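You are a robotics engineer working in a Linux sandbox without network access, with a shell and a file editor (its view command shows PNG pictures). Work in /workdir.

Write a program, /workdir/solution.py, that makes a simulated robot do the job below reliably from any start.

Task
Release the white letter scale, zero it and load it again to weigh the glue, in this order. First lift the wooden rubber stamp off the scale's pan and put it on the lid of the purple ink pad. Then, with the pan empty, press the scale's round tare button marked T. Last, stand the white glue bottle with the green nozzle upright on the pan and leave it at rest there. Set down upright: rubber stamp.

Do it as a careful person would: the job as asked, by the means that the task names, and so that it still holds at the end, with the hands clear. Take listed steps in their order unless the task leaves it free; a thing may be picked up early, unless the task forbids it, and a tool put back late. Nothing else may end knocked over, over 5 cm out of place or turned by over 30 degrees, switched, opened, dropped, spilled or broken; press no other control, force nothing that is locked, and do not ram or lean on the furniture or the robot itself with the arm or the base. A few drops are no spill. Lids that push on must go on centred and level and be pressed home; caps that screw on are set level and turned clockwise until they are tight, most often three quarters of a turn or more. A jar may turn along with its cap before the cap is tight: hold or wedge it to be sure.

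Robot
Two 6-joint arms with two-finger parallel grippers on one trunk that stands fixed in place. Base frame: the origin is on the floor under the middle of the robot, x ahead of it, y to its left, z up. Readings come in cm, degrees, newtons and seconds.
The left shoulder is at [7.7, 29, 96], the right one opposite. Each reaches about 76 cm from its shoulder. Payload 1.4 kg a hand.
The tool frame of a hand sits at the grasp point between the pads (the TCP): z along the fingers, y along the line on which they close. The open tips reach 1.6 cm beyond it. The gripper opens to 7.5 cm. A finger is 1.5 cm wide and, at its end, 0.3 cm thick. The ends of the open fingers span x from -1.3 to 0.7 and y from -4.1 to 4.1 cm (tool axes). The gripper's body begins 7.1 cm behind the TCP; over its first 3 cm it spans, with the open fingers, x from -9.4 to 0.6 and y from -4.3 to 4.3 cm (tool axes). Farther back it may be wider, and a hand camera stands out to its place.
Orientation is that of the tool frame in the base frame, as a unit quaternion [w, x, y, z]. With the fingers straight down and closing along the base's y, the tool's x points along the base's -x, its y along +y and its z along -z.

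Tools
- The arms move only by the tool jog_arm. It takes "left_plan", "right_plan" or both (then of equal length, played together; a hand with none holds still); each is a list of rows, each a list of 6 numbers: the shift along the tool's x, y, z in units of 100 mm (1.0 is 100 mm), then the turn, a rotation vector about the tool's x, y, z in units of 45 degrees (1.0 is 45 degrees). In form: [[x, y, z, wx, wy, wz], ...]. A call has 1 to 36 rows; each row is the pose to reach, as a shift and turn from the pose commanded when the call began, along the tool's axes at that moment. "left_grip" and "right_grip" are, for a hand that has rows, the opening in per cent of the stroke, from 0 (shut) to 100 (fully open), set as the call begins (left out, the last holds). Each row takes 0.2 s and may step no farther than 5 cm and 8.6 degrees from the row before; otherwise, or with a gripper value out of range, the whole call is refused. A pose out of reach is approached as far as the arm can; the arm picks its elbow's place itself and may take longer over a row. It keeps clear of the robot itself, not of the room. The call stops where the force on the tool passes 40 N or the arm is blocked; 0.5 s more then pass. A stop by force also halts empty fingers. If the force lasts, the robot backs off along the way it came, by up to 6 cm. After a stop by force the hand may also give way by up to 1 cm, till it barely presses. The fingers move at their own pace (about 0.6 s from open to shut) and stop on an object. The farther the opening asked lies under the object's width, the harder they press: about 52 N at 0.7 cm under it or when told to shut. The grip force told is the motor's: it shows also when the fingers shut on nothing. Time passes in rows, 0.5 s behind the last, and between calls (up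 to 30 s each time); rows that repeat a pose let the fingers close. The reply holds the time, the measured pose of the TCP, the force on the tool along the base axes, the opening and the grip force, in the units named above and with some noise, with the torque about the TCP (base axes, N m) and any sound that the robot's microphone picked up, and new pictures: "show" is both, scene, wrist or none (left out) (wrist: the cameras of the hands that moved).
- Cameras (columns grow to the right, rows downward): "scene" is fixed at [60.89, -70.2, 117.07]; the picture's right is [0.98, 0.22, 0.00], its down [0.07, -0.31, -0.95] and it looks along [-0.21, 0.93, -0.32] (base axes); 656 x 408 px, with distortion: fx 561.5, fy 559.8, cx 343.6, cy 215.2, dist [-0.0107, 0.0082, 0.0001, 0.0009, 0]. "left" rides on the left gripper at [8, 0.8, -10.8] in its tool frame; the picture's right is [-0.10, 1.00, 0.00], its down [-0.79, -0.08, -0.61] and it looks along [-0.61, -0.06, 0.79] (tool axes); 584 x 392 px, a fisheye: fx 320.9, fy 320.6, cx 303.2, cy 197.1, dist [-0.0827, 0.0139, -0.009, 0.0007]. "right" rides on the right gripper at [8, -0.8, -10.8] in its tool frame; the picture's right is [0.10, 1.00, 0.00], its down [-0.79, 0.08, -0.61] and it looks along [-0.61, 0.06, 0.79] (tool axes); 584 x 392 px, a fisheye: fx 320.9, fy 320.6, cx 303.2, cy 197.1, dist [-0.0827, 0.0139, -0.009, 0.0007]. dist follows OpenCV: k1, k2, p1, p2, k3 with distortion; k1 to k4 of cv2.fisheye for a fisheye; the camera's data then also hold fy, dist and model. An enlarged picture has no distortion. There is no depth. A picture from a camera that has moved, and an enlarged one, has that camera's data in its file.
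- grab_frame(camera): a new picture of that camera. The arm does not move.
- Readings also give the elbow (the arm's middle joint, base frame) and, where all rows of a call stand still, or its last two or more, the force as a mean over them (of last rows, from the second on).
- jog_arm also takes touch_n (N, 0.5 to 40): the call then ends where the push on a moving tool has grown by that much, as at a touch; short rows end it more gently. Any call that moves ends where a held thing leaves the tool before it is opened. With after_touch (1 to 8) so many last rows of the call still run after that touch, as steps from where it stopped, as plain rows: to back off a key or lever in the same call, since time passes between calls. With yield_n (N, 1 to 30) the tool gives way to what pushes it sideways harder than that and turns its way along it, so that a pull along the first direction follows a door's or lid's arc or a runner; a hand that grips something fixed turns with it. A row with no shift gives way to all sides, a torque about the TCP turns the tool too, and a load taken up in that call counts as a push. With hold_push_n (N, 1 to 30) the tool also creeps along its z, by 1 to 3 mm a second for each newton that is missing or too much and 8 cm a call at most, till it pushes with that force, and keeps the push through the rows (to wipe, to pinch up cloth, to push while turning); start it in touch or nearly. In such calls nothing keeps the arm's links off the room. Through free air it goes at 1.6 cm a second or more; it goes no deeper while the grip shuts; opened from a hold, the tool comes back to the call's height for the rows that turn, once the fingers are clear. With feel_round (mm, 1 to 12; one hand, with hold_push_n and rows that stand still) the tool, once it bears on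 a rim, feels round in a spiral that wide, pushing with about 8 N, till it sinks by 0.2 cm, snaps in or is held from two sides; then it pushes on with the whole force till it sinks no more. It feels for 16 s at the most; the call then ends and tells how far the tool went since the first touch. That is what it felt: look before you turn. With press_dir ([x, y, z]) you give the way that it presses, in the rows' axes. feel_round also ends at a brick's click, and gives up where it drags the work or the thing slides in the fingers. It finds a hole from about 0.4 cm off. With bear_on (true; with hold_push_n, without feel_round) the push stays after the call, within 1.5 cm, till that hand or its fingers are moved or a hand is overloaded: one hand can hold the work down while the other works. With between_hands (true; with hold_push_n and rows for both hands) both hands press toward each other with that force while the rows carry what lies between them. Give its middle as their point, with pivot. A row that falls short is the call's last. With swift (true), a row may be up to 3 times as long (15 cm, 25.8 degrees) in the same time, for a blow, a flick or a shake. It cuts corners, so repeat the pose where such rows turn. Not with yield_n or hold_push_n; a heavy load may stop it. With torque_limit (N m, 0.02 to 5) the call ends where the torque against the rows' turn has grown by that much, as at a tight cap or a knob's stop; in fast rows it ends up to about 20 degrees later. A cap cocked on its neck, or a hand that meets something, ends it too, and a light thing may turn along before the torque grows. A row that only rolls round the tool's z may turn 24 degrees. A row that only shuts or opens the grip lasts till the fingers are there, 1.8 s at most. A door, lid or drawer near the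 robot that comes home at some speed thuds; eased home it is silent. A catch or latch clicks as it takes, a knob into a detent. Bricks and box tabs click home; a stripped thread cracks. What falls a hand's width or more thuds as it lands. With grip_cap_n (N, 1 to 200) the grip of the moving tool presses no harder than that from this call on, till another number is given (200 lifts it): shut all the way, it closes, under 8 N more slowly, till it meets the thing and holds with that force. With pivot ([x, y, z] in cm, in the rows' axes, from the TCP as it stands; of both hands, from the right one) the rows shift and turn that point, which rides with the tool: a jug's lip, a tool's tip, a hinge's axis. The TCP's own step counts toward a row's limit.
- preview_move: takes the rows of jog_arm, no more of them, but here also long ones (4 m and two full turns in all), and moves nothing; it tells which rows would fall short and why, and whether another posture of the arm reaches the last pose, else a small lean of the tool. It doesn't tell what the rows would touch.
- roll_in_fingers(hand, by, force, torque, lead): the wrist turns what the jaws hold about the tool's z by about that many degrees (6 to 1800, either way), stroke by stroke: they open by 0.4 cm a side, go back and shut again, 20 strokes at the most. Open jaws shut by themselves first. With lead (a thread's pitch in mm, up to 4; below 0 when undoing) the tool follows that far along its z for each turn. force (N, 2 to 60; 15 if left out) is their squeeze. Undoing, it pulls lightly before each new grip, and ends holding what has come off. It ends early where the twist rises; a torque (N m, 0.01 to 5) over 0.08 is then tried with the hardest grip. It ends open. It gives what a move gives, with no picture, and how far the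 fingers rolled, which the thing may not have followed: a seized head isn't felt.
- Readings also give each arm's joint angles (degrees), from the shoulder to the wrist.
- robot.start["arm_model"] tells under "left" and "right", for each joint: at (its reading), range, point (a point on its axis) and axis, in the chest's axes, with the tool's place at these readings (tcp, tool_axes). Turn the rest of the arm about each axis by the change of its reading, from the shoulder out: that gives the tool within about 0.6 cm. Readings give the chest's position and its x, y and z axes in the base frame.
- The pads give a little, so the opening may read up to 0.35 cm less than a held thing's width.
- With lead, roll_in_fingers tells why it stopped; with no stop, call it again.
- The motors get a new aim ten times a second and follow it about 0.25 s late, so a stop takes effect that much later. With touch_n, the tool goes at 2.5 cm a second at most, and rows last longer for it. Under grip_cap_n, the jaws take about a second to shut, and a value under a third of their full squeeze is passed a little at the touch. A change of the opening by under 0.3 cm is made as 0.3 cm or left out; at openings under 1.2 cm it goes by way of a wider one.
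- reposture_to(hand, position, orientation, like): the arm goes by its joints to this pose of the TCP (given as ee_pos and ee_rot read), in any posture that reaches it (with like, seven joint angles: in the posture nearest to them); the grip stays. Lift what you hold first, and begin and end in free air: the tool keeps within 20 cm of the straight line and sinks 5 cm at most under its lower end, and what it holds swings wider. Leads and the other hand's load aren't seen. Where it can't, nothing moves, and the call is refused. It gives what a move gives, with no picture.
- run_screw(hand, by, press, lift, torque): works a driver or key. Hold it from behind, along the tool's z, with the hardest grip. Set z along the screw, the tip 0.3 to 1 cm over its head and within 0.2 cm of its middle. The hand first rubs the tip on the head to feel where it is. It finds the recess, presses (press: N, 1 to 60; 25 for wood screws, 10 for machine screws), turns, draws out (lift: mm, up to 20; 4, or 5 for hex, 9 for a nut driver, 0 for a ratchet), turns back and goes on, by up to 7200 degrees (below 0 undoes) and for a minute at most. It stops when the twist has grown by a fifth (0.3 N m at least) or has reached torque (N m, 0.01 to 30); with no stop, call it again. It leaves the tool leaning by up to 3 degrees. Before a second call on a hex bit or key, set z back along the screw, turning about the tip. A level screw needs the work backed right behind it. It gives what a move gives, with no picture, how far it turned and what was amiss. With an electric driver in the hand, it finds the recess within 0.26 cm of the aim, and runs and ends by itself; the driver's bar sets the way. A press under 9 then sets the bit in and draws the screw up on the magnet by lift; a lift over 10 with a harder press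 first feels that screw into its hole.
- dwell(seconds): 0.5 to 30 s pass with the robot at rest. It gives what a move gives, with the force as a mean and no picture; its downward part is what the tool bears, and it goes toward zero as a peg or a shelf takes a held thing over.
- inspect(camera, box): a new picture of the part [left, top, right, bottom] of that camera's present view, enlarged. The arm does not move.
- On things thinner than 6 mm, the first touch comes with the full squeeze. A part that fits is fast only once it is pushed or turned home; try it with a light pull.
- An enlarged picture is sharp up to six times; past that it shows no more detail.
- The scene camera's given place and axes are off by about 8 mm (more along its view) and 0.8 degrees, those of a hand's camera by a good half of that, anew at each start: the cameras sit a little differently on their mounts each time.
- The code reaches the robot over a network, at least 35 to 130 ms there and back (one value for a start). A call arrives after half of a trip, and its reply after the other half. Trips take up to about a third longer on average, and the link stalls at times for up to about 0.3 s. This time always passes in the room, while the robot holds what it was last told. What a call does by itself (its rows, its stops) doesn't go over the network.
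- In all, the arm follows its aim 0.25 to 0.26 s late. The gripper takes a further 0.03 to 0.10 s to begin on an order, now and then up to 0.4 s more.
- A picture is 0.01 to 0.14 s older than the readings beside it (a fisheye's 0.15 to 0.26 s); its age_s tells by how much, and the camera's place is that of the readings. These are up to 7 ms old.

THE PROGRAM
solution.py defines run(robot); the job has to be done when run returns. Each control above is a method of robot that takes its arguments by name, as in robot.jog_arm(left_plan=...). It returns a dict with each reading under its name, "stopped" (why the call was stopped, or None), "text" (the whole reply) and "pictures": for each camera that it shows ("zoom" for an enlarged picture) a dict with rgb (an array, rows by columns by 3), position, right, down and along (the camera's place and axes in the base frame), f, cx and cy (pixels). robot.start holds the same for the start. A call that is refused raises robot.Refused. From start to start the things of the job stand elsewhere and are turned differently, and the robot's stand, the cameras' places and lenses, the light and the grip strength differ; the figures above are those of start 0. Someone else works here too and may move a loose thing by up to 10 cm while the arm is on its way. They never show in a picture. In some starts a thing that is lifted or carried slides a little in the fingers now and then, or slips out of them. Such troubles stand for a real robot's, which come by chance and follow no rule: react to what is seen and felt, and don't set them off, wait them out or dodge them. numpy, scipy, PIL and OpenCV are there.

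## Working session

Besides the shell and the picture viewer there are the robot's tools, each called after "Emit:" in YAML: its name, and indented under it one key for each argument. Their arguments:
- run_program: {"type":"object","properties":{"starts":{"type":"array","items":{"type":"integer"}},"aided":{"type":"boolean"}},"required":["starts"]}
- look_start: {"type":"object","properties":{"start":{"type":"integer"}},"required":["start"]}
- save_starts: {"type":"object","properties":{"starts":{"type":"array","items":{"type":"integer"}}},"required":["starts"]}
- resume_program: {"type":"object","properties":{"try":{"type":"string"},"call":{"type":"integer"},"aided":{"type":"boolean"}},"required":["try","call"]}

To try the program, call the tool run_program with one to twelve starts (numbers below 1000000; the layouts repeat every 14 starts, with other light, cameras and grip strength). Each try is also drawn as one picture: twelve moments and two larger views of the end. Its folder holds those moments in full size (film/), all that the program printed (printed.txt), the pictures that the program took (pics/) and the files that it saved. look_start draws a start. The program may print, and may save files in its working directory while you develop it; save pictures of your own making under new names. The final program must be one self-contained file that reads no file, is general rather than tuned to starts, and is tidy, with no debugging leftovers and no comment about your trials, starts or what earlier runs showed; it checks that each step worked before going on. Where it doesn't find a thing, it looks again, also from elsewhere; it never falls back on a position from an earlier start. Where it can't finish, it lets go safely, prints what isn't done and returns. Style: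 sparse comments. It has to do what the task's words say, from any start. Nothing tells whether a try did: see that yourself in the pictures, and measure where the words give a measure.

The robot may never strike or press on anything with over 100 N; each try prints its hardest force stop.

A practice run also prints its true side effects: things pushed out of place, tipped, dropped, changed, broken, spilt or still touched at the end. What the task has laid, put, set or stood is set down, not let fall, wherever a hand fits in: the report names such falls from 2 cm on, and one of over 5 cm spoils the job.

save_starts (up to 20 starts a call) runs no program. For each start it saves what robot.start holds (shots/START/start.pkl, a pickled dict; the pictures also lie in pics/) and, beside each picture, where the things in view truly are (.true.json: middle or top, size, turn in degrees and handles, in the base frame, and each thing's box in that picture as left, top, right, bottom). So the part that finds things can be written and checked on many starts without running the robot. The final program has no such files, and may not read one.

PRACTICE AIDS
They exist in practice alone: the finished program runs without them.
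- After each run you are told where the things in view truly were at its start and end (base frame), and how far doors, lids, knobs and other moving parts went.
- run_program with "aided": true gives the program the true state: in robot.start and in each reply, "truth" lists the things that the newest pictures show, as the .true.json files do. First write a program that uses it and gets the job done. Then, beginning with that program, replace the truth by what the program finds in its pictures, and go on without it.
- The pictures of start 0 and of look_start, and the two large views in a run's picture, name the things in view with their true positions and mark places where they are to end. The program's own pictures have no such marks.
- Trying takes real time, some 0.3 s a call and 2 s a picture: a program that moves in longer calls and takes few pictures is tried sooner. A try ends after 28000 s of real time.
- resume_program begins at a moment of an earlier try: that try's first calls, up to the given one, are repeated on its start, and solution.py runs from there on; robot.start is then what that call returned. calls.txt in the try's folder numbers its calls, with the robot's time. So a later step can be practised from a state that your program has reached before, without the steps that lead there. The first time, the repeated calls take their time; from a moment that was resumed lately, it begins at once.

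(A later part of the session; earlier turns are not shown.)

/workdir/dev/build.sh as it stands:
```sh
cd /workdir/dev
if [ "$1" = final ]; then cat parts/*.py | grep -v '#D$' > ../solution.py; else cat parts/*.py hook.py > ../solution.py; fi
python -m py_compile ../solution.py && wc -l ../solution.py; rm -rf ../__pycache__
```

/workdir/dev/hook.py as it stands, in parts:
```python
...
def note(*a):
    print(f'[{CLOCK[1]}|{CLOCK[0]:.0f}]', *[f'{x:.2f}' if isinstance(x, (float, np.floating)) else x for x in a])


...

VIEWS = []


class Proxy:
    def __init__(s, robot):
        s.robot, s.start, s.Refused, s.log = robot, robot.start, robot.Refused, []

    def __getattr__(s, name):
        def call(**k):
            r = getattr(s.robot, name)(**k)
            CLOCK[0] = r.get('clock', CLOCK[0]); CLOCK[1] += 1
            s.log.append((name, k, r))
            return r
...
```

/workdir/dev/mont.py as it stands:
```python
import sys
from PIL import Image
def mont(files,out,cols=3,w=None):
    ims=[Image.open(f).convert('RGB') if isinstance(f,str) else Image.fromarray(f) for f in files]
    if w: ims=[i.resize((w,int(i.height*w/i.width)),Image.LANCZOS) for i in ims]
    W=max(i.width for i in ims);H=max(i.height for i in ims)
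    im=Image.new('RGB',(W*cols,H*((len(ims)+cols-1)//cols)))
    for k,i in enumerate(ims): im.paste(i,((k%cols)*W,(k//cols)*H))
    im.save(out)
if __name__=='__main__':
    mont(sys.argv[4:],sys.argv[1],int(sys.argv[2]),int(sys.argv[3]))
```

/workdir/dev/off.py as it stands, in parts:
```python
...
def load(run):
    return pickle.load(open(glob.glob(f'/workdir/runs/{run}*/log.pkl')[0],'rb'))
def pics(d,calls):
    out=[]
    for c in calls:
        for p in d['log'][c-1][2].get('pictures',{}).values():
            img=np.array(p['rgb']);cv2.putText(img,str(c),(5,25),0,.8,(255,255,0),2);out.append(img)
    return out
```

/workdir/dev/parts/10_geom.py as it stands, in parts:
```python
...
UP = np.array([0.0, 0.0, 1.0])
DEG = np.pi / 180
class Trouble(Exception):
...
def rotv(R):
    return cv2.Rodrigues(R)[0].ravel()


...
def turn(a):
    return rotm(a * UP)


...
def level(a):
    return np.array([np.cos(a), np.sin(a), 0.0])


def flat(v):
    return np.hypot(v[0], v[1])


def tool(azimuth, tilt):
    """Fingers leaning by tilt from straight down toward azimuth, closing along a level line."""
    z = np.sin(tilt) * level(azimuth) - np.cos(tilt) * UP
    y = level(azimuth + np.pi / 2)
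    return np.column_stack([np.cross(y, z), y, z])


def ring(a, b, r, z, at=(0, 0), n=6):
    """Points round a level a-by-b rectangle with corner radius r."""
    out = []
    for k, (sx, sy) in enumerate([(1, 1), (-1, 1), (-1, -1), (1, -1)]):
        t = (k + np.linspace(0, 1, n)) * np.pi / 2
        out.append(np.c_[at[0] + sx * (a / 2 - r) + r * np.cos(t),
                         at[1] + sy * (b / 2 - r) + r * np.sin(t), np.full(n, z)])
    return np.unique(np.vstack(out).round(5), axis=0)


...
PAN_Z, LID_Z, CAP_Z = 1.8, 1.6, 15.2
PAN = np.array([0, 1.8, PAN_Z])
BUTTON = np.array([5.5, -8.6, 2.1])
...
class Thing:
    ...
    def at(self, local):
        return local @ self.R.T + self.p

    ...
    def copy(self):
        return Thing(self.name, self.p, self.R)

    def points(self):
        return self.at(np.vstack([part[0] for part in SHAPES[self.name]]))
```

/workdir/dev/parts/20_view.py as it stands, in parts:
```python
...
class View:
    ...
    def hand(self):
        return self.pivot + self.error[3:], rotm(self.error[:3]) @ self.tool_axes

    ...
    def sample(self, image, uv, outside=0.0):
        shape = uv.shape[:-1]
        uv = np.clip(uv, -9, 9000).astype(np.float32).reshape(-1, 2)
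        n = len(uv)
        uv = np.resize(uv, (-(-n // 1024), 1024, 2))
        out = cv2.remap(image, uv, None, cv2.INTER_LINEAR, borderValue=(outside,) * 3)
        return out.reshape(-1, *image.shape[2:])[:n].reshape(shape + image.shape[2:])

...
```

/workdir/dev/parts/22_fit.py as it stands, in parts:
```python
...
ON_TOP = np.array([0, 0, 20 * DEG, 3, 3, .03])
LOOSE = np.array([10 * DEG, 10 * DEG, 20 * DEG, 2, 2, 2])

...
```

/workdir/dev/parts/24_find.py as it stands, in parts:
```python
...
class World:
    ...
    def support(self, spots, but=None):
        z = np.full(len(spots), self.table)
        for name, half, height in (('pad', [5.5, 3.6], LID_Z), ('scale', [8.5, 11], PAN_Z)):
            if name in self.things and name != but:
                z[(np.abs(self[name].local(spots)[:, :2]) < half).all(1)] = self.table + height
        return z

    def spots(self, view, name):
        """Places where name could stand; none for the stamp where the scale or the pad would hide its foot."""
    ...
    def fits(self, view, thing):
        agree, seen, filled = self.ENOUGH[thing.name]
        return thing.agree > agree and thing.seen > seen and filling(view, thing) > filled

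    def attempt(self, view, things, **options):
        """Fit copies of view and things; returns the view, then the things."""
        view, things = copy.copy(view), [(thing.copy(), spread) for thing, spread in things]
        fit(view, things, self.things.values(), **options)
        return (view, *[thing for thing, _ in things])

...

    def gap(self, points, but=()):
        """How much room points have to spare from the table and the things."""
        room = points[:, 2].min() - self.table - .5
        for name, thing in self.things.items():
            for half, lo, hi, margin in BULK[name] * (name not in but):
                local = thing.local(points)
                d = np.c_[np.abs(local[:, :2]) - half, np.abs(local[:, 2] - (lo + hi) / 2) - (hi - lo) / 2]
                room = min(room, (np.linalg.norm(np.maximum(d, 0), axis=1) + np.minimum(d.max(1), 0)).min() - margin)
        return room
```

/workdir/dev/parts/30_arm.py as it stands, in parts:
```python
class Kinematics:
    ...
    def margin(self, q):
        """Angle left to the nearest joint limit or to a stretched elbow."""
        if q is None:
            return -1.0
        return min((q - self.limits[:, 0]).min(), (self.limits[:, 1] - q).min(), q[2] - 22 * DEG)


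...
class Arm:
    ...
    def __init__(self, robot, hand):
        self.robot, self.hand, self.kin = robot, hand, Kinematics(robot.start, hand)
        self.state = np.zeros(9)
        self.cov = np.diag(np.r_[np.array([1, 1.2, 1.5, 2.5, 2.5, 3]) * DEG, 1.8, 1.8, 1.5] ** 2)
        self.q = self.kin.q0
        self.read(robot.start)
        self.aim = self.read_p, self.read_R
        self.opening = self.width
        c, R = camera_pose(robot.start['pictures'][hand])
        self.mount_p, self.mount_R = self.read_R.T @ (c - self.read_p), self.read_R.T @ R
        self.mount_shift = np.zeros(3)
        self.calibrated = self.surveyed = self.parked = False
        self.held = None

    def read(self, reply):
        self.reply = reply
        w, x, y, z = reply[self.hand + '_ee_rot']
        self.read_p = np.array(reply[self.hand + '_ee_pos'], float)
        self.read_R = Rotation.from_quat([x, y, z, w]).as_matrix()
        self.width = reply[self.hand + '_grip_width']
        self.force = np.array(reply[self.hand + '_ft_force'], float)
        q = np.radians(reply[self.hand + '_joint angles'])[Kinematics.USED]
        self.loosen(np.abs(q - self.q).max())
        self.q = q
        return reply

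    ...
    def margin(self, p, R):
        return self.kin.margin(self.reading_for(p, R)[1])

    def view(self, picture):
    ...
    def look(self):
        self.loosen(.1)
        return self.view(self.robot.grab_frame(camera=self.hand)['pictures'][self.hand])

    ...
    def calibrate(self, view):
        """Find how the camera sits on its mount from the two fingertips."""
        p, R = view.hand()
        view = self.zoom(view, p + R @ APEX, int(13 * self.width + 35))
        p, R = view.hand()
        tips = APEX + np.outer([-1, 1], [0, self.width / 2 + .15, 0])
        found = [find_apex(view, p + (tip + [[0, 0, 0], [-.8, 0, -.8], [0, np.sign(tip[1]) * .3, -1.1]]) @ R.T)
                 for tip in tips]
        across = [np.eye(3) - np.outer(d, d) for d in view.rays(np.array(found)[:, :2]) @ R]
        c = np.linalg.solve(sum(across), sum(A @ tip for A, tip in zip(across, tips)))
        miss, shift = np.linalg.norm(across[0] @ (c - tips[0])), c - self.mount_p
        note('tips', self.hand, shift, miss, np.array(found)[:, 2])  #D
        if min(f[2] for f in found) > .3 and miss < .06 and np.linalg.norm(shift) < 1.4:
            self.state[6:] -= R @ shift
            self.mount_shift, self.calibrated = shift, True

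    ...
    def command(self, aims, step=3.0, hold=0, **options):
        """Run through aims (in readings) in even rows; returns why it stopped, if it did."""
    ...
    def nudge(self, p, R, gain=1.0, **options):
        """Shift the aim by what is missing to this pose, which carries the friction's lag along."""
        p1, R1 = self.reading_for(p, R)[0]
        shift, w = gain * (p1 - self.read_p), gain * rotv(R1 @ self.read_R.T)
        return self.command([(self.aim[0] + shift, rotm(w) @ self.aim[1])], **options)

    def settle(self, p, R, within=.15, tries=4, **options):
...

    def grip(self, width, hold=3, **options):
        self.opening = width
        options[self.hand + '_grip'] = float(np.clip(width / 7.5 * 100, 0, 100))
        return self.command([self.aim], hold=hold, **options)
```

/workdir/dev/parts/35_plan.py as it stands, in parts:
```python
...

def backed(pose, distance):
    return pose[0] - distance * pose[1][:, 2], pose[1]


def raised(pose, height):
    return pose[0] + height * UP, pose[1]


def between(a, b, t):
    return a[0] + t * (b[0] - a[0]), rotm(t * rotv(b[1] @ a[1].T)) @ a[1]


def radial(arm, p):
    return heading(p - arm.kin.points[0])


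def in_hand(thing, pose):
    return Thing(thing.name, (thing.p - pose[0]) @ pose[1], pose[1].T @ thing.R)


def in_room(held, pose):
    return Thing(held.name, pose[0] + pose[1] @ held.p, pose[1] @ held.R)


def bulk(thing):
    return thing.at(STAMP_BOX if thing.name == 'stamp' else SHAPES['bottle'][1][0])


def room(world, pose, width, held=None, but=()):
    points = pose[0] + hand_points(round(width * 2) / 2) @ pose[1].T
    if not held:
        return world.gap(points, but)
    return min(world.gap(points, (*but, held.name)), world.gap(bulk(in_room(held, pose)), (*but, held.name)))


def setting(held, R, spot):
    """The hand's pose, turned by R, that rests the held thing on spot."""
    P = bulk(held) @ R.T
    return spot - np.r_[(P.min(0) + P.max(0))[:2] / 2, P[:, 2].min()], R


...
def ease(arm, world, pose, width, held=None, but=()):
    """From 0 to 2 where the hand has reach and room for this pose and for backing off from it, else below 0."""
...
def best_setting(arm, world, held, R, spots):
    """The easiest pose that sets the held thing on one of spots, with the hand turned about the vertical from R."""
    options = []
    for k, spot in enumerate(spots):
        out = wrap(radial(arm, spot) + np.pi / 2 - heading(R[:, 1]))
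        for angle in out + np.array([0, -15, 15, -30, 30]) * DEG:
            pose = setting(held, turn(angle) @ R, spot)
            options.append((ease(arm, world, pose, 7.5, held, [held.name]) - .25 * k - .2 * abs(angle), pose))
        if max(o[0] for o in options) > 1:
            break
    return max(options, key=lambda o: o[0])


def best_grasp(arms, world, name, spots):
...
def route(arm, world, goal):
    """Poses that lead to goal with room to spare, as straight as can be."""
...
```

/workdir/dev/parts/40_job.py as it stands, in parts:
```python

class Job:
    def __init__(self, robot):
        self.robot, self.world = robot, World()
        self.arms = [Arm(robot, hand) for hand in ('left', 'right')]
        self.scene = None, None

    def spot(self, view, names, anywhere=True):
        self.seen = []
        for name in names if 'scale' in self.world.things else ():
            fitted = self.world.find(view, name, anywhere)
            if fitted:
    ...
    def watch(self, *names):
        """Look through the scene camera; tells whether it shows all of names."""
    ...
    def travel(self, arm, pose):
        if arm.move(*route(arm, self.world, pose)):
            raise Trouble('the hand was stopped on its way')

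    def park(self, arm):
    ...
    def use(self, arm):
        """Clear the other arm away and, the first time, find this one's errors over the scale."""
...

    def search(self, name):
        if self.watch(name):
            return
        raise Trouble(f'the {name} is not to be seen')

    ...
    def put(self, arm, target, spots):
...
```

```bash
cd /workdir/dev
python - <<'EOF'
f='parts/30_arm.py';s=open(f).read()
s=s.replace("np.linalg.norm(shift) < 1.4","np.linalg.norm(shift) < 2.4")
s=s.replace("        self.force = np.array(reply[self.hand + '_ft_force'], float)\n","        self.force = np.array(reply[self.hand + '_ft_force'], float)\n        self.squeeze = reply[self.hand + '_finger_force']\n")
s=s.replace("        self.opening = self.width\n","").replace("        self.opening = width\n","")
s=s.replace('''    def grip(self''','''    def lag(self):
        """How far the aim lies above the hand."""
        return self.aim[0][2] - self.read_p[2]

    def sink(self, depth, pose=None, **options):
        """Lower the aim by depth while steering toward the vertical through pose; returns how far the hand sank."""
        p, R = self.pose()
        goal = between((p, R), pose, .5) if pose else (p, R)
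        self.nudge(np.r_[goal[0][:2], p[2] - depth], goal[1], step=.5, **options)
        return p[2] - self.pose()[0][2]

    def grip(self''')
open(f,'w').write(s)
f='parts/35_plan.py';s=open(f).read()
a=s.index('def backed');b=s.index('def radial')
chunk=s[a:b];s=s[:a]+s[b:]
s=s.replace('''    pose = setting(held, turn(angle) @ R, spot)''','''    pose = setting(held, turn(angle) @ R, spot)''')
s=s.replace("- .25 * k - .2 * abs(angle), pose))","- .25 * k - .2 * abs(angle), k, pose[1]))")
s=s.replace('"""The easiest pose that sets the held thing on one of spots, with the hand turned about the vertical from R."""','"""Ease, spot number and hand axes (R turned about the vertical) of the easiest way to set the held thing down."""')
open(f,'w').write(s)
f='parts/10_geom.py';s=open(f).read()
s=s.replace('def ring(',chunk+'def ring(')
open(f,'w').write(s)

f='parts/24_find.py';s=open(f).read()
s=s.replace('''    def gap(self''','''    def follow(self, view, thing):
        """A held thing fitted anew, also where it has slid down; None if the view doesn't show it."""
        results = []
        for slide in np.arange(0, 3.1, .6):
            start = Thing(thing.name, thing.p - slide * UP, thing.R)
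            result = self.attempt(view, [(start, HELD)], reaches=(9, 6, 4, 3))
            if self.fits(*result):
                results.append(result[1])
                if result[1].agree > .85:
                    break
        return max(results, key=lambda t: t.agree, default=None)

    def gap(self''')
open(f,'w').write(s)
f='parts/22_fit.py';s=open(f).read()
s=s.replace("LOOSE = np.array([10 * DEG, 10 * DEG, 20 * DEG, 2, 2, 2])","HELD = np.array([3 * DEG, 3 * DEG, 5 * DEG, .2, .2, 1])")
open(f,'w').write(s)

f='parts/40_job.py';s=open(f).read()
a=s.index('    def search(self');s=s[:a]+'''    def locate(self, name):
        """Find name, looking from more places as long as it doesn't show."""
        active = [arm for arm in self.arms if arm.surveyed and not arm.parked]
        if any(self.look(arm, name) for arm in active) or self.watch(name):
            return
        for arm in self.arms:
            self.park(arm)
        if self.watch(name):
            return
        places = [self.world[name].p] if name in self.world.things else []
        places += [np.array([x, y, self.world.table]) for x, y in ((52, 14), (58, 0), (52, -14), (42, 24))]
        for place in places:
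            for arm in sorted(self.arms, key=lambda a: flat(place - a.kin.points[0])):
                pose = self.outlook(arm, place, name == 'bottle')
                if pose:
                    self.use(arm)
                    self.travel(arm, pose)
                    if self.look(arm, name):
                        return
        raise Trouble(f'the {name} is not to be seen')

    def outlook(self, arm, place, tall):
        for tilt in (45, 55, 35) if tall else (25, 35, 45):
            R = tool(radial(arm, place), tilt * DEG)
            pose = backed((place + 10 * UP * tall, R), 16)
            if arm.margin(*pose) > 0 and room(self.world, pose, 7.5) > 1:
                return pose
        return None

    def close_in(self, arm, name, stages):
        """Go through stages (functions of the thing that give a pose), and check at each that it stays put."""
        for k, stage in enumerate(stages):
            before = self.world[name].copy()
            if k == 0:
                self.travel(arm, stage(before))
            elif arm.nudge(*stage(before), step=1.5) or not arm.settle(*stage(before), within=.25, tries=3):
                raise Trouble(f'the hand did not get to the {name}')
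            if not self.look(arm, *{name} - {'scale'}):
                raise Trouble(f'the {name} is not where it was')
            if flat(self.world[name].p - before.p) > (1.3 if k else 3):
                raise Trouble(f'the {name} has moved')

    def take(self, name, spots):
        grasp = best_grasp(self.arms, self.world, name, spots)
        if not grasp:
            raise Trouble(f'the {name} is out of reach')
        arm = grasp.arm
        self.use(arm)
        arm.grip(7.5, hold=0)
        if name == 'stamp':
            stages = [lambda t, d=d: backed(grasp.pose(t), d) for d in (11, 5, 1)]
        else:
            stages = [lambda t: (t.at(18 * UP) - 18 * level(grasp.azimuth), tool(grasp.azimuth, 50 * DEG)),
                      lambda t: backed(grasp.pose(t), 8), lambda t: backed(grasp.pose(t), 1)]
        self.close_in(arm, name, stages)
        if not arm.settle(*grasp.pose(self.world[name])):
            raise Trouble(f'the hand did not get round the {name}')
        arm.grip(0, hold=4)
        note('closed', arm.width, arm.pose()[0] - grasp.pose(self.world[name])[0], 'lag', arm.lag(), arm.force)  #D
        if abs(arm.width + .1 - grasp.width) > .5:
            raise Trouble(f'the fingers missed the {name}')
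        arm.held = in_hand(self.world[name], arm.pose())
        arm.held.p[1] -= arm.held.at(CAP_Z * UP if name == 'bottle' else 1.7 * UP)[1]
        arm.held_width = arm.width
        return arm

    def footing(self, thing):
        """Lowest and highest level under the thing."""
        levels = self.world.support(bulk(thing))
        return levels.min(), levels.max()

    def check_held(self, arm, *names):
        """See that the thing is still in the fingers, and how it sits there now."""
        name = arm.held.name
        if arm.squeeze < 5:
            arm.command([arm.aim], hold=3)
        thing = self.world.things[name] = in_room(arm.held, arm.pose())
        if arm.width < 1 or abs(arm.width - arm.held_width) > .45 and np.ptp(self.footing(thing)) == 0:
            raise Trouble(f'the {name} has slipped')
        self.look(arm, *names)
        seen = self.world.follow(self.view, in_room(arm.held, self.view.hand()))
        if seen:
            held = in_hand(seen, self.view.hand())
            note('held', (held.p - arm.held.p) @ arm.pose()[1].T, rotv(held.R @ arm.held.R.T) / DEG, seen.agree, seen.seen)  #D
            shift = (held.at(GRIP[name]) - arm.held.at(GRIP[name]))
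            if np.linalg.norm(shift) > .3:
                arm.held.p += shift
        else:  #D
            note('held unseen')  #D

    def carry(self, arm, spots, names):
        """Lift the held thing and take it in short strides to just over one of spots(); returns that spot's pose."""
        name, R0 = arm.held.name, arm.pose()[1]
        _, k, R = best_setting(arm, self.world, arm.held, R0, spots())
        stride, height = (6, 1.6) if name == 'stamp' else (2.5, 1.3)
        for _ in range(45):
            spot, here = spots()[k], arm.pose()
            goal = setting(arm.held, R, np.r_[spot[:2], self.world.table + PAN_Z + height])
            way = goal[0] - here[0]
            note('carry', way, 'lag', arm.lag(), arm.force, arm.width, truth(name, in_room(arm.held, here), self.world))  #D
            if flat(way) < .7 and way[2] < .5:
                return setting(arm.held, R, spot)
            via = route(arm, self.world, goal)[0]
            share = min(1, stride / max(flat(via[0] - here[0]), .1)) if way[2] < .5 else 0
            R0 = between((UP, R0), via, share)[1]
            if arm.nudge(np.r_[between(here, via, share)[0][:2], here[0][2] + .9 * way[2]], R0, step=1.2) and arm.width > 1:
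                raise Trouble(f'the {name} has caught on something')
            self.check_held(arm, *names)
        raise Trouble(f'the {name} cannot be brought there')

    def set_down(self, arm, pose):
        """Lower the held thing till its support stops the hand, and let go."""
        for _ in range(16):
            sunk = arm.sink(1.0 if arm.lag() > 0 else .6, pose)
            above = arm.pose()[0][2] - pose[0][2]
            note('down', arm.pose()[0] - pose[0], 'lag', arm.lag(), arm.force, truth(arm.held.name, in_room(arm.held, arm.pose()), self.world, self, arm))  #D
            if arm.width < 1 or sunk < .2 and arm.lag() < -1.2 - np.clip(above, 0, 1.2):
                break
        arm.sink(min(0, arm.lag() + .6))
        self.let_go(arm)

    def let_go(self, arm):
        thing, arm.held = in_room(arm.held, arm.pose()), None
        self.world.things[thing.name] = Thing(thing.name, np.r_[thing.p[:2], self.world.support(thing.p[None])], turn(thing.yaw))
        arm.grip(7.5)

    def back_off(self, arm):
        p, R = arm.pose()
        arm.nudge(*raised(backed((p, R), 10), .7), step=1.5)

    def recover(self):
        """Put down what is held and get the hands clear of the things."""
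        for arm in self.arms:
            if arm.held and arm.width > 1:
                thing = in_room(arm.held, arm.pose())
                self.set_down(arm, setting(arm.held, arm.pose()[1], np.r_[thing.p[:2], self.footing(thing)[1]]))
            elif arm.held:
                self.let_go(arm)
            if not arm.parked and 'scale' in self.world.things and room(self.world, arm.pose(), 7.5) < 2.5:
                arm.grip(7.5)
                self.back_off(arm)

    def rests_on(self, name, base, half):
        local = self.world[base].local(bulk(self.world[name]))[:, :2] - PAN[:2] * (base == 'scale')
        return (np.abs(local) < half).all() and self.world[name].p[2] > self.world.table + 1

    def move(self, name, spots, names=()):
        arm = self.take(name, spots())
        self.set_down(arm, self.carry(arm, spots, names))
        self.back_off(arm)
        self.locate(name)

    def clear_pan(self):
        for name in ('pad', 'bottle', 'stamp'):
            self.locate(name)
        if not self.rests_on('stamp', 'pad', [5.5, 3.6]):
            self.move('stamp', lambda: [self.world['pad'].at(LID_Z * UP)], ['pad'])
        if not self.rests_on('stamp', 'pad', [5.5, 3.6]):
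            raise Trouble('the stamp is not on the lid')

    def tare(self):
        def over(height):
            return lambda scale: (scale.at(BUTTON) + height * UP - R @ [.3, 0, 1.6], R)

        options = []
        for arm in self.arms:
            for tilt in (15, 22, 30):
                R = tool(radial(arm, self.world['scale'].at(BUTTON)), tilt * DEG)
                options.append((ease(arm, self.world, over(1)(self.world['scale']), 0) - tilt / 50, arm, R))
        _, arm, R = max(options, key=lambda o: o[0])
        self.use(arm)
        arm.grip(0, hold=0)
        self.close_in(arm, 'scale', [lambda scale: backed(over(1)(scale), 8), over(4), over(1.2)])
        if not self.view.placed_well or not arm.settle(*over(1)(self.world['scale'])):
            raise Trouble('the hand did not get over the button')
        pose, clicked = over(0)(self.world['scale']), False
        while not clicked and arm.lag() > -7 and arm.force[2] < 32 and arm.pose()[0][2] > pose[0][2] - 1.2:
            arm.sink(.5 if arm.lag() > -1.5 else 1, pose)
            clicked = 'click' in str(arm.reply.get('heard'))
            note('press', arm.pose()[0] - pose[0], 'lag', arm.lag(), arm.force, clicked)  #D
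        if clicked:
            arm.sink(.5, hold=1)
        arm.move(raised(pose, 3), backed(raised(pose, 3), 6), step=2)
        if not clicked:
            raise Trouble('the button did not click')

    def weigh(self):
        self.locate('bottle')
        if not self.rests_on('bottle', 'scale', [7.3, 7]):
            self.move('bottle', lambda: [self.world['scale'].at(PAN)])
        if not self.rests_on('bottle', 'scale', [7.3, 7]):
            raise Trouble('the bottle is not on the pan')

    def persist(self, step):
        for _ in range(8):
            try:
                step()
                return True
            except Trouble as trouble:
                print(f'Trying again: {trouble}.')
                self.recover()
        return False


def run(robot):
    job = Job(robot)
    job.watch('bottle', 'pad', 'stamp')
    steps = {'put the stamp on the ink pad': job.clear_pan, 'press the tare button': job.tare,
             'stand the glue on the pan': job.weigh}
    for name in list(steps):
        if not job.persist(steps[name]):
            break
        del steps[name]
    for arm in job.arms:
        job.park(arm)
    print('Not done: ' + '; '.join(steps) + '.' if steps else 'Done.')
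'''
s=s.replace('\n\nclass Job:','\n\nGRIP = {\'stamp\': 1.7 * UP, \'bottle\': 17.5 * UP}\n\n\nclass Job:')
open(f,'w').write(s)
s=open('hook.py').read()
s=s.replace("            s.log.append","            for t in r.get('truth') or []: TRUTH[t['name']] = t\n            s.log.append")
s=s.replace("VIEWS = []","""VIEWS = []
TRUTH = {}


def truth(name, thing, W, job=None, arm=None):
    if job and TRUTH: job.robot.grab_frame(camera=arm.hand)
    t = TRUTH.get({'stamp': 'rubber stamp', 'bottle': 'glue bottle'}[name])
    return f'z {thing.p[2] - W.table:.2f} true {t["foot_top_z"][0] - 76:.2f}' if t else ''""")
open('hook.py','w').write(s)
EOF
sh build.sh
```

```text
1312 ../solution.py
```

Emit:
run_program:
  starts: [1]
  aided: true

```text
start 1: the program ran to its end; ended at 16 s after 19 calls; force stops 0; side effects: stamp invited was dragged, not carried; picture: runs/006_start1/film.png
truly, at the start (base frame, cm): rubber stamp middle [53.5, 12.3, 79.2], turned 50.0 degrees; ink pad middle [57.4, 22.5, 76.6], turned -36.0 degrees; letter scale tare button middle [49.4, -7.8, 77.9], slid to -0.0 (shut 0.0, open 0.2); glue bottle middle [72.1, -0.3, 84.2], turned 105.0 degrees; letter scale pan top [52.9, 3.4, 77.8], turned -45.0 degrees; ink pad lid middle [57.5, 22.6, 77.4], turned to -0.0 degrees (shut 0.0, open 125.0); left table drawer middle [29.5, 32.3, 66.4], slid to 0.0 (shut 0.0, open 31.0); letter scale middle [51.6, 2.1, 76.9], turned -45.0 degrees; long thin paper wedge middle [62.1, 36.5, 76.0], its own corners [[57.3, 35.0, 76.0], [57.9, 33.8, 76.0], [66.7, 38.5, 76.0], [66.3, 38.7, 76.0]], 100% lying open; long wide paper wedge middle [62.5, 37.9, 76.0], its own corners [[57.1, 37.0, 76.1], [57.2, 35.1, 76.0], [67.8, 39.7,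 76.1], [57.1, 37.0, 76.1]], 100% lying open; letter middle [36.1, 57.3, 76.0], its own corners [[25.3, 52.6, 76.0], [33.3, 45.9, 76.0], [46.8, 61.9, 76.0], [38.8, 68.7, 76.0]], 100% lying open; paper strip middle [61.5, 42.6, 76.0], its own corners [[58.9, 42.3, 76.0], [63.7, 41.4, 76.0], [64.1, 43.0, 76.0], [59.2, 43.6, 76.0]], 100% lying open; paper strip middle [63.4, 40.0, 76.0], its own corners [[61.4, 38.0, 76.0], [61.4, 38.0, 76.0], [65.1, 41.6, 76.0], [63.4, 40.9, 76.0]], 100% lying open; chrysanthemum spray middle [55.9, 45.4, 78.2], turned -45.0 degrees; short paper wedge middle [66.2, 43.0, 76.0], its own corners [[64.0, 42.6, 76.0], [63.9, 40.9, 76.1], [68.5, 44.1, 76.1], [64.0, 42.6, 76.0]], 100% lying open
truly, at the end (base frame, cm): rubber stamp middle [53.3, 2.5, 79.2], turned 50.0 degrees; ink pad middle [57.4, 22.5, 76.6], turned -36.0 degrees; letter scale tare button middle [49.4, -7.8, 77.9], slid to -0.0 (shut 0.0, open 0.2); glue bottle middle [72.1, -0.3, 84.2], turned 105.0 degrees; letter scale pan top [52.9, 3.4, 77.8], turned -45.0 degrees; ink pad lid middle [57.5, 22.6, 77.4], turned to -0.0 degrees (shut 0.0, open 125.0); letter scale middle [51.6, 2.1, 76.9], turned -45.0 degrees; long thin paper wedge middle [62.1, 36.5, 76.0], its own corners [[57.3, 35.0, 76.0], [57.9, 33.8, 76.0], [66.7, 38.5, 76.0], [66.3, 38.7, 76.0]], 100% lying open; long wide paper wedge middle [62.5, 37.9, 76.0], its own corners [[57.1, 37.0, 76.1], [57.2, 35.1, 76.0], [67.8, 39.7, 76.1], [57.1, 37.0, 76.1]], 100% lying open; glue nozzle middle [72.1, -0.3, 93.5], turned to 0.0 degrees (shut 0.0, open 180.0); paper strip middle [61.5, 42.6, 76.0], its own corners [[58.9, 42.3, 76.0], [63.7, 41.4, 76.0], [64.1, 43.0, 76.0], [59.2, 43.6, 76.0]], 100% lying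 open; cutting mat middle [77.7, 28.2, 76.1], turned -45.0 degrees; left table drawer middle [29.5, 32.3, 66.4], slid to 0.0 (shut 0.0, open 31.0); envelope blank middle [79.3, 36.5, 76.2], its own corners [[65.1, 32.4, 76.3], [69.8, 25.2, 76.3], [93.8, 41.5, 76.0], [89.8, 47.7, 76.0]], 100% lying open; chrysanthemum spray middle [55.9, 45.4, 78.2], turned -45.0 degrees; chrysanthemum spray middle [59.3, 44.9, 78.0], turned -45.0 degrees
truly, parts that move: letter scale tare button slides from 0 (shut) to 2 (open) mm: -0 at the start, -0 to -0 on the way, -0 at the end; ink pad lid turns from 0 (shut) to 125 (open) degrees: -0 at the start, -0 to -0 on the way, -0 at the end; left table drawer slides from 0 (shut) to 310 (open) mm: 0 at the start, 0 to 0 on the way, 0 at the end; glue nozzle turns from 0 (shut) to 180 (open) degrees: 0 at the start, 0 to 0 on the way, 0 at the end
[1|0] look scene ok1 bottle=[72.7  0.4 75.1] y101 a0.80 s0.85 pad=[58.1 23.3 75.1] y143 a0.94 s1.00 stamp=[54.1 13.3 76.9] y49 a0.96 s1.00
[2|0] look scene ok1 pad=[58.1 23.3 75.1] y143 a0.94 s1.00
[3|0] look scene ok1 bottle=[72.7  0.4 75.1] y100 a0.80 s0.85
[4|0] look scene ok1 stamp=[54.1 13.3 76.9] y49 a0.89 s1.00
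[4|0] plan stamp 1.64 left 5.20 338.28 38.00
[8|8] look left ok1 err [-1.  -2.4 -2. ] [-0.2  0.8 -0. ]
[11|10] tips left [ 0.6  -0.44 -0.81] 0.00 [0.57 0.6 ]
[11|10] look left ok1 err [-1.3 -3.1 -2.1] [ 0.6  0.6 -0.8]
[14|13] look left ok1 stamp=[53.7 13.7 76.9] y49 a0.96 s1.00 err [-0.  -4.1 -2.2] [ 0.4  0.9 -0.5]
[17|15] look left ok1 stamp=[53.6  3.8 76.9] y52 a0.75 s0.74 err [-0.2 -4.2 -2.4] [ 0.4  1.1 -0.4]
Trying again: the stamp has moved.
[18|15] look left ok1 pad=[57.3 23.7 75.1] y144 a0.92 s0.85 err [-0.  -4.4 -2.2] [ 0.4  1.1 -0.3]
File "solution.py", line 985, in spot
    fitted = self.world.find(view, name, anywhere)
  File "solution.py", line 595, in find
    for thing in guess(view, name, self.spots(view, name), self.things.values())]
                 ~~~~~^^^^^^^^^^^^^^^^^^^^^^^^^^^^^^^^^^^^^^^^^^^^^^^^^^^^^^^^^^
  File "solution.py", line 467, in guess
    values = view.sample(colour_map(view, colour), view.pixels(spots[:, None] + np.array(offsets)))
  File "solution.py", line 210, in sample
    out = cv2.remap(image, uv, None, cv2.INTER_LINEAR, borderValue=(outside,) * 3)
cv2.error: OpenCV(4.12.0) /io/opencv/modules/imgproc/src/imgwarp.cpp:1703: error: (-215:Assertion failed) !_map1.empty() in function 'remap'
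```

```bash
cd /workdir/dev; python - <<'EOF'
f='parts/20_view.py';s=open(f).read()
s=s.replace("np.resize(uv, (-(-n // 1024), 1024, 2))","np.resize(uv, (n // 1024 + 1, 1024, 2))")
open(f,'w').write(s)
f='parts/40_job.py';s=open(f).read()
s=s.replace('''        for name in ('pad', 'bottle', 'stamp'):
            self.locate(name)
''','''        for name in ('pad', 'bottle'):
            if name not in self.world.things:
                self.locate(name)
        self.locate('stamp')
''')
open(f,'w').write(s)
EOF
sh build.sh
```

```text
1314 ../solution.py
```

Emit:
run_program:
  starts: [1]
  aided: true

```text
start 1: the program ran to its end; ended at 117 s after 126 calls; force stops 0; side effects: none; picture: runs/007_start1/film.png
truly, at the start (base frame, cm): rubber stamp middle [53.5, 12.3, 79.2], turned 50.0 degrees; ink pad middle [57.4, 22.5, 76.6], turned -36.0 degrees; letter scale tare button middle [49.4, -7.8, 77.9], slid to -0.0 (shut 0.0, open 0.2); glue bottle middle [72.1, -0.3, 84.2], turned 105.0 degrees; letter scale pan top [52.9, 3.4, 77.8], turned -45.0 degrees; ink pad lid middle [57.5, 22.6, 77.4], turned to -0.0 degrees (shut 0.0, open 125.0); left table drawer middle [29.5, 32.3, 66.4], slid to 0.0 (shut 0.0, open 31.0); letter scale middle [51.6, 2.1, 76.9], turned -45.0 degrees; long thin paper wedge middle [62.1, 36.5, 76.0], its own corners [[57.3, 35.0, 76.0], [57.9, 33.8, 76.0], [66.7, 38.5, 76.0], [66.3, 38.7, 76.0]], 100% lying open; long wide paper wedge middle [62.5, 37.9, 76.0], its own corners [[57.1, 37.0, 76.1], [57.2, 35.1, 76.0], [67.8, 39.7, 76.1], [57.1, 37.0, 76.1]], 100% lying open; letter middle [36.1, 57.3, 76.0], its own corners [[25.3, 52.6, 76.0], [33.3, 45.9, 76.0], [46.8, 61.9, 76.0], [38.8,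 68.7, 76.0]], 100% lying open; paper strip middle [61.5, 42.6, 76.0], its own corners [[58.9, 42.3, 76.0], [63.7, 41.4, 76.0], [64.1, 43.0, 76.0], [59.2, 43.6, 76.0]], 100% lying open; paper strip middle [63.4, 40.0, 76.0], its own corners [[61.4, 38.0, 76.0], [61.4, 38.0, 76.0], [65.1, 41.6, 76.0], [63.4, 40.9, 76.0]], 100% lying open; chrysanthemum spray middle [55.9, 45.4, 78.2], turned -45.0 degrees; short paper wedge middle [66.2, 43.0, 76.0], its own corners [[64.0, 42.6, 76.0], [63.9, 40.9, 76.1], [68.5, 44.1, 76.1], [64.0, 42.6, 76.0]], 100% lying open
truly, at the end (base frame, cm): rubber stamp middle [58.1, 22.5, 78.9], turned 52.0 degrees; ink pad middle [57.4, 22.5, 76.6], turned -36.0 degrees; letter scale tare button middle [49.4, -7.8, 77.9], slid to -0.0 (shut 0.0, open 0.2); glue bottle middle [53.7, 3.8, 86.0], turned 101.0 degrees; letter scale pan top [52.9, 3.4, 77.8], turned -45.0 degrees; left table drawer middle [29.5, 32.3, 66.4], slid to 0.0 (shut 0.0, open 31.0); letter middle [36.1, 57.3, 76.0], its own corners [[25.3, 52.6, 76.0], [33.3, 45.9, 76.0], [46.8, 61.9, 76.0], [38.8, 68.7, 76.0]], 100% lying open; glue nozzle middle [53.7, 3.8, 95.3], turned to 0.0 degrees (shut 0.0, open 180.0); ink pad lid middle [57.5, 22.6, 77.4], turned to -0.0 degrees (shut 0.0, open 125.0); long wide paper wedge middle [62.5, 37.9, 76.0], its own corners [[57.1, 37.0, 76.1], [57.2, 35.1, 76.0], [67.8, 39.7, 76.1], [57.1, 37.0, 76.1]], 100% lying open; long thin paper wedge middle [62.1, 36.5, 76.0], its own corners [[57.3, 35.0, 76.0], [57.9, 33.8, 76.0], [66.7, 38.5, 76.0], [66.3, 38.7, 76.0]], 100% lying open; paper strip middle [61.5, 42.6, 76.0], its own corners [[58.9, 42.3, 76.0], [63.7, 41.4, 76.0], [64.1, 43.0, 76.0], [59.2, 43.6, 76.0]], 100% lying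 open; paper scrap middle [62.7, 40.4, 76.0], its own corners [[61.9, 40.2, 76.0], [62.0, 39.0, 76.0], [63.4, 41.2, 76.0], [63.4, 41.3, 76.0]], 100% lying open
truly, parts that move: letter scale tare button slides from 0 (shut) to 2 (open) mm: -0 at the start, -0 to 2 on the way, -0 at the end; ink pad lid turns from 0 (shut) to 125 (open) degrees: -0 at the start, -0 to -0 on the way, -0 at the end; left table drawer slides from 0 (shut) to 310 (open) mm: 0 at the start, 0 to 0 on the way, 0 at the end; glue nozzle turns from 0 (shut) to 180 (open) degrees: 0 at the start, 0 to 0 on the way, 0 at the end; right table drawer slides from 0 (shut) to 310 (open) mm: 0 at the start, 0 to 0 on the way, 0 at the end
   1.  -2.6] [ 0.8  1.5 -1.6]
[87|83] held unseen
[87|83] carry [-18.55   3.68   2.74] lag 4.35 [ 5.   1.6 -4.4] 2.75 z 0.39 true -0.10
[87|83] tight route -1.11
[89|84] look right ok0 err [-0.9  1.1 -2.6] [ 0.8  1.5 -1.6]
[89|84] held unseen
[89|84] carry [-18.51   3.68   0.5 ] lag 4.58 [ 7.7  3.5 -3.2] 2.75 z 2.60 true 2.30
[89|84] tight route 0.44
[91|86] look right ok0 err [-0.9  1.1 -2.6] [ 0.8  1.5 -1.6]
[91|86] held unseen
[91|86] carry [-18.52   3.71   0.11] lag 4.64 [-2.4 -0.8 -2. ] 2.75 z 2.99 true 2.80
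[93|88] look right ok0 err [-0.9  1.1 -2.6] [ 0.8  1.5 -1.6]
[93|88] held unseen
[93|88] carry [-16.11   3.17  -0.17] lag 4.46 [13.5  4.6 -3.8] 2.75 z 3.27 true 2.90
[95|89] look right ok0 err [-0.9  1.  -2.6] [ 0.8  1.5 -1.6]
[95|89] held unseen
[95|89] carry [-13.63   2.73  -0.19] lag 4.28 [12.8  5.3 -3.4] 2.75 z 3.29 true 3.00
[97|91] look right ok0 err [-0.9  1.  -2.6] [ 0.8  1.5 -1.6]
[97|91] held unseen
[97|91] carry [-11.18   2.29  -0.22] lag 4.08 [ 2.4 -0.8 -4.4] 2.75 z 3.32 true 3.10
[99|92] look right ok0 err [-1.   0.9 -2.6] [ 0.8  1.4 -1.5]
[99|92] held unseen
[99|92] carry [-8.64  1.68 -0.21] lag 3.89 [ 9.7  5.1 -3.6] 2.75 z 3.31 true 3.10
[101|94] look right ok0 err [-1.   0.9 -2.6] [ 0.8  1.4 -1.5]
[101|94] held unseen
[101|94] carry [-6.16  1.34 -0.16] lag 3.76 [ 6.3  3.4 -1.7] 2.75 z 3.26 true 3.10
[103|96] look right ok0 err [-1.   0.8 -2.6] [ 0.8  1.4 -1.5]
[103|96] held unseen
[103|96] carry [-3.74  0.87 -0.18] lag 3.59 [ 7.4  4.5 -3.5] 2.75 z 3.28 true 3.10
[105|98] look right ok0 err [-1.   0.7 -2.6] [ 0.8  1.4 -1.5]
[105|98] held unseen
[105|98] carry [-1.34  0.19 -0.14] lag 3.47 [ 6.5  4.2 -3.6] 2.75 z 3.24 true 3.00
[107|99] look right ok0 err [-1.1  0.7 -2.6] [ 0.8  1.4 -1.5]
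[107|99] held unseen
[107|99] carry [-0.1  -0.05 -0.3 ] lag 3.19 [ 8.3  5.6 -4.2] 2.75 z 3.40 true 3.10
[109|101] down [0.02 0.03 1.42] lag 2.36 [ 2.1  1.  -0.8] z 3.22 true 3.10
[111|102] down [ 0.04 -0.01  1.16] lag 1.61 [-1.3 -1.6 -0.3] z 2.97 true 2.90
[113|103] down [-0.02  0.04  0.15] lag 1.62 [-0.3  0.2 -0.2] z 1.95 true 1.90
[115|105] down [ 0.12  0.16 -0.  ] lag 0.77 [-0.6 -0.1  2. ] z 1.80 true 1.80
[117|106] down [ 0.2   0.1  -0.03] lag -0.22 [-1.6 -0.7  2.7] z 1.78 true 1.70
[119|107] down [ 0.31  0.26 -0.06] lag -0.80 [-2.8 -2.4  3.6] z 1.76 true 1.70
[121|108] down [ 0.34  0.28 -0.09] lag -1.38 [-3.6 -3.1  3.7] z 1.73 true 1.70
[125|113] look right ok0 bottle=[54.4  5.2 76.9] y105 a0.92 s0.57 err [-1.3  0.4 -2.6] [ 0.8  1.3 -1.4]
Done.
```

```bash
cd /workdir; sed -n 6,60p runs/007_start1/printed.txt | sed 's/ err .*//' | cut -c1-150; cd dev; python - <<'EOF'
from off import *
d=load('007')
mont(pics(d,[87,107,125])+['../runs/007_start1/film/'+sorted(__import__('os').listdir('../runs/007_start1/film'))[k] for k in (9,10,11)],'a.png',3,500)
EOF
```

```text
[9|9] look left ok1
[12|12] look left ok1 stamp=[53.7 13.7 76.9] y49 a0.91 s1.00
[15|14] look left ok1 stamp=[53.6 13.7 76.9] y50 a0.86 s1.00
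[17|16] look left ok1 stamp=[53.6 13.7 76.9] y51 a0.87 s1.00
[22|22] closed 5.12 [ 0.25 -0.12  0.1 ] lag -0.39 [-3.3  0.7  1.6]
[22|22] carry [4.47 9.54 1.61] lag -0.39 [-3.3  0.7  1.6] 5.12 z 1.79 true 1.80
[24|23] look left ok1 pad=[57.2 23.9 75.1] y144 a0.93 s0.81
[24|23] held [ 0.07 -0.04 -0.1 ] [-0.08  2.4   0.53] 0.98 0.67
[24|23] carry [3.98 9.95 1.43] lag 0.92 [ 2.  -1.2 -2.5] 5.12 z 1.97 true 1.80
[26|24] look left ok1 pad=[57.2 24.2 75.1] y144 a0.95 s0.81
[26|24] held [ 0.05 -0.02 -0.08] [-0.13  0.67  0.31] 0.96 0.66
[26|24] carry [ 3.99  9.88 -0.  ] lag 0.75 [ 7.8 -2.5 -2.4] 5.12 z 3.40 true 3.30
[28|27] look left ok1 pad=[57.5 24.3 75.1] y144 a0.95 s0.81
[28|27] held [ 0.05 -0.01 -0.07] [-0.02  0.81  0.04] 0.93 0.66
[28|27] carry [ 1.93  4.87 -0.84] lag 0.04 [-5.1 -0.8  0.7] 5.12 z 4.25 true 4.10
[30|29] look left ok1 pad=[57.5 24.5 75.1] y143 a0.94 s0.88
[30|29] held [ 0.01 -0.01 -0.08] [0.12 0.23 0.26] 1.00 0.66
[30|29] carry [ 0.09  0.19 -0.41] lag -0.30 [-7.   0.   0.9] 5.12 z 3.82 true 3.70
[32|30] down [-0.13 -0.09  1.57] lag -0.26 [-7.2 -0.7  1.3] z 3.16 true 3.00
[34|31] down [-0.07 -0.03  0.97] lag -0.26 [-4.1 -0.1  2. ] z 2.56 true 2.40
[36|33] down [0.24 0.04 0.75] lag -0.64 [-1.2 -1.1  1.4] z 2.35 true 2.20
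[38|34] down [0.2  0.09 0.13] lag -0.61 [ 0.  -0.1  1.5] z 1.72 true 1.60
[40|35] down [0.46 0.01 0.03] lag -1.09 [-0.3  0.4  2.6] z 1.63 true 1.50
[42|36] down [ 0.58 -0.07 -0.  ] lag -1.63 [-1.2  0.9  5.2] z 1.60 true 1.50
[46|41] look left ok1 stamp=[58.3 24.4 76.7] y51 a0.81 s1.00
[50|48] look right ok1
[53|50] tips right [ 0.35  0.28 -0.5 ] 0.00 [0.48 0.33]
[53|50] look right ok1
[56|52] look right ok1
[58|54] look right ok1
[61|56] look right ok1
[63|58] press [0.03 0.01 0.51] lag -0.68 [-0.9 -0.5  1.9] False
[64|60] press [0.04 0.01 0.08] lag -0.75 [-0.9 -0.5  1.7] False
[65|60] press [ 0.03  0.   -0.27] lag -0.90 [-1.2 -0.4  4.1] False
[66|61] press [ 0.04  0.03 -0.34] lag -1.33 [-3.8 -1.2  3.4] True
[69|64] look right ok1 bottle=NONE
[70|64] look scene ok1 bottle=[72.7  0.6 75.1] y100 a0.79 s0.86
[70|64] plan bottle 1.72 right 2.85 0.00 72.00
[73|69] look right ok1 bottle=[73.2  0.9 75.1] y104 a0.83 s0.90
[77|73] look right ok0 bottle=[72.9  1.  75.1] y107 a0.90 s0.55
[80|76] look right ok0 bottle=[72.6  1.1 75.1] y103 a0.74 s0.48
[83|80] closed 2.75 [0.03 0.03 0.1 ] lag -0.78 [2.4 0.7 1.5]
[83|80] carry [-19.19   3.37   3.11] lag -0.78 [2.4 0.7 1.5] 2.75 z -0.01 true 0.00
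[83|80] tight route -1.06
[85|81] look right ok0
[85|81] held unseen
[85|81] carry [-18.9    3.53   2.98] lag 1.89 [-11.1  -4.   -3.2] 2.75 z 0.13 true 0.00
[85|81] tight route -1.27
[87|83] look right ok0
[87|83] held unseen
[87|83] carry [-18.55   3.68   2.74] lag 4.35 [ 5.   1.6 -4.4] 2.75 z 0.39 true -0.10
[87|83] tight route -1.11
[89|84] look right ok0
[89|84] held unseen
[89|84] carry [-18.51   3.68   0.5 ] lag 4.58 [ 7.7  3.5 -3.2] 2.75 z 2.60 true 2.30
```

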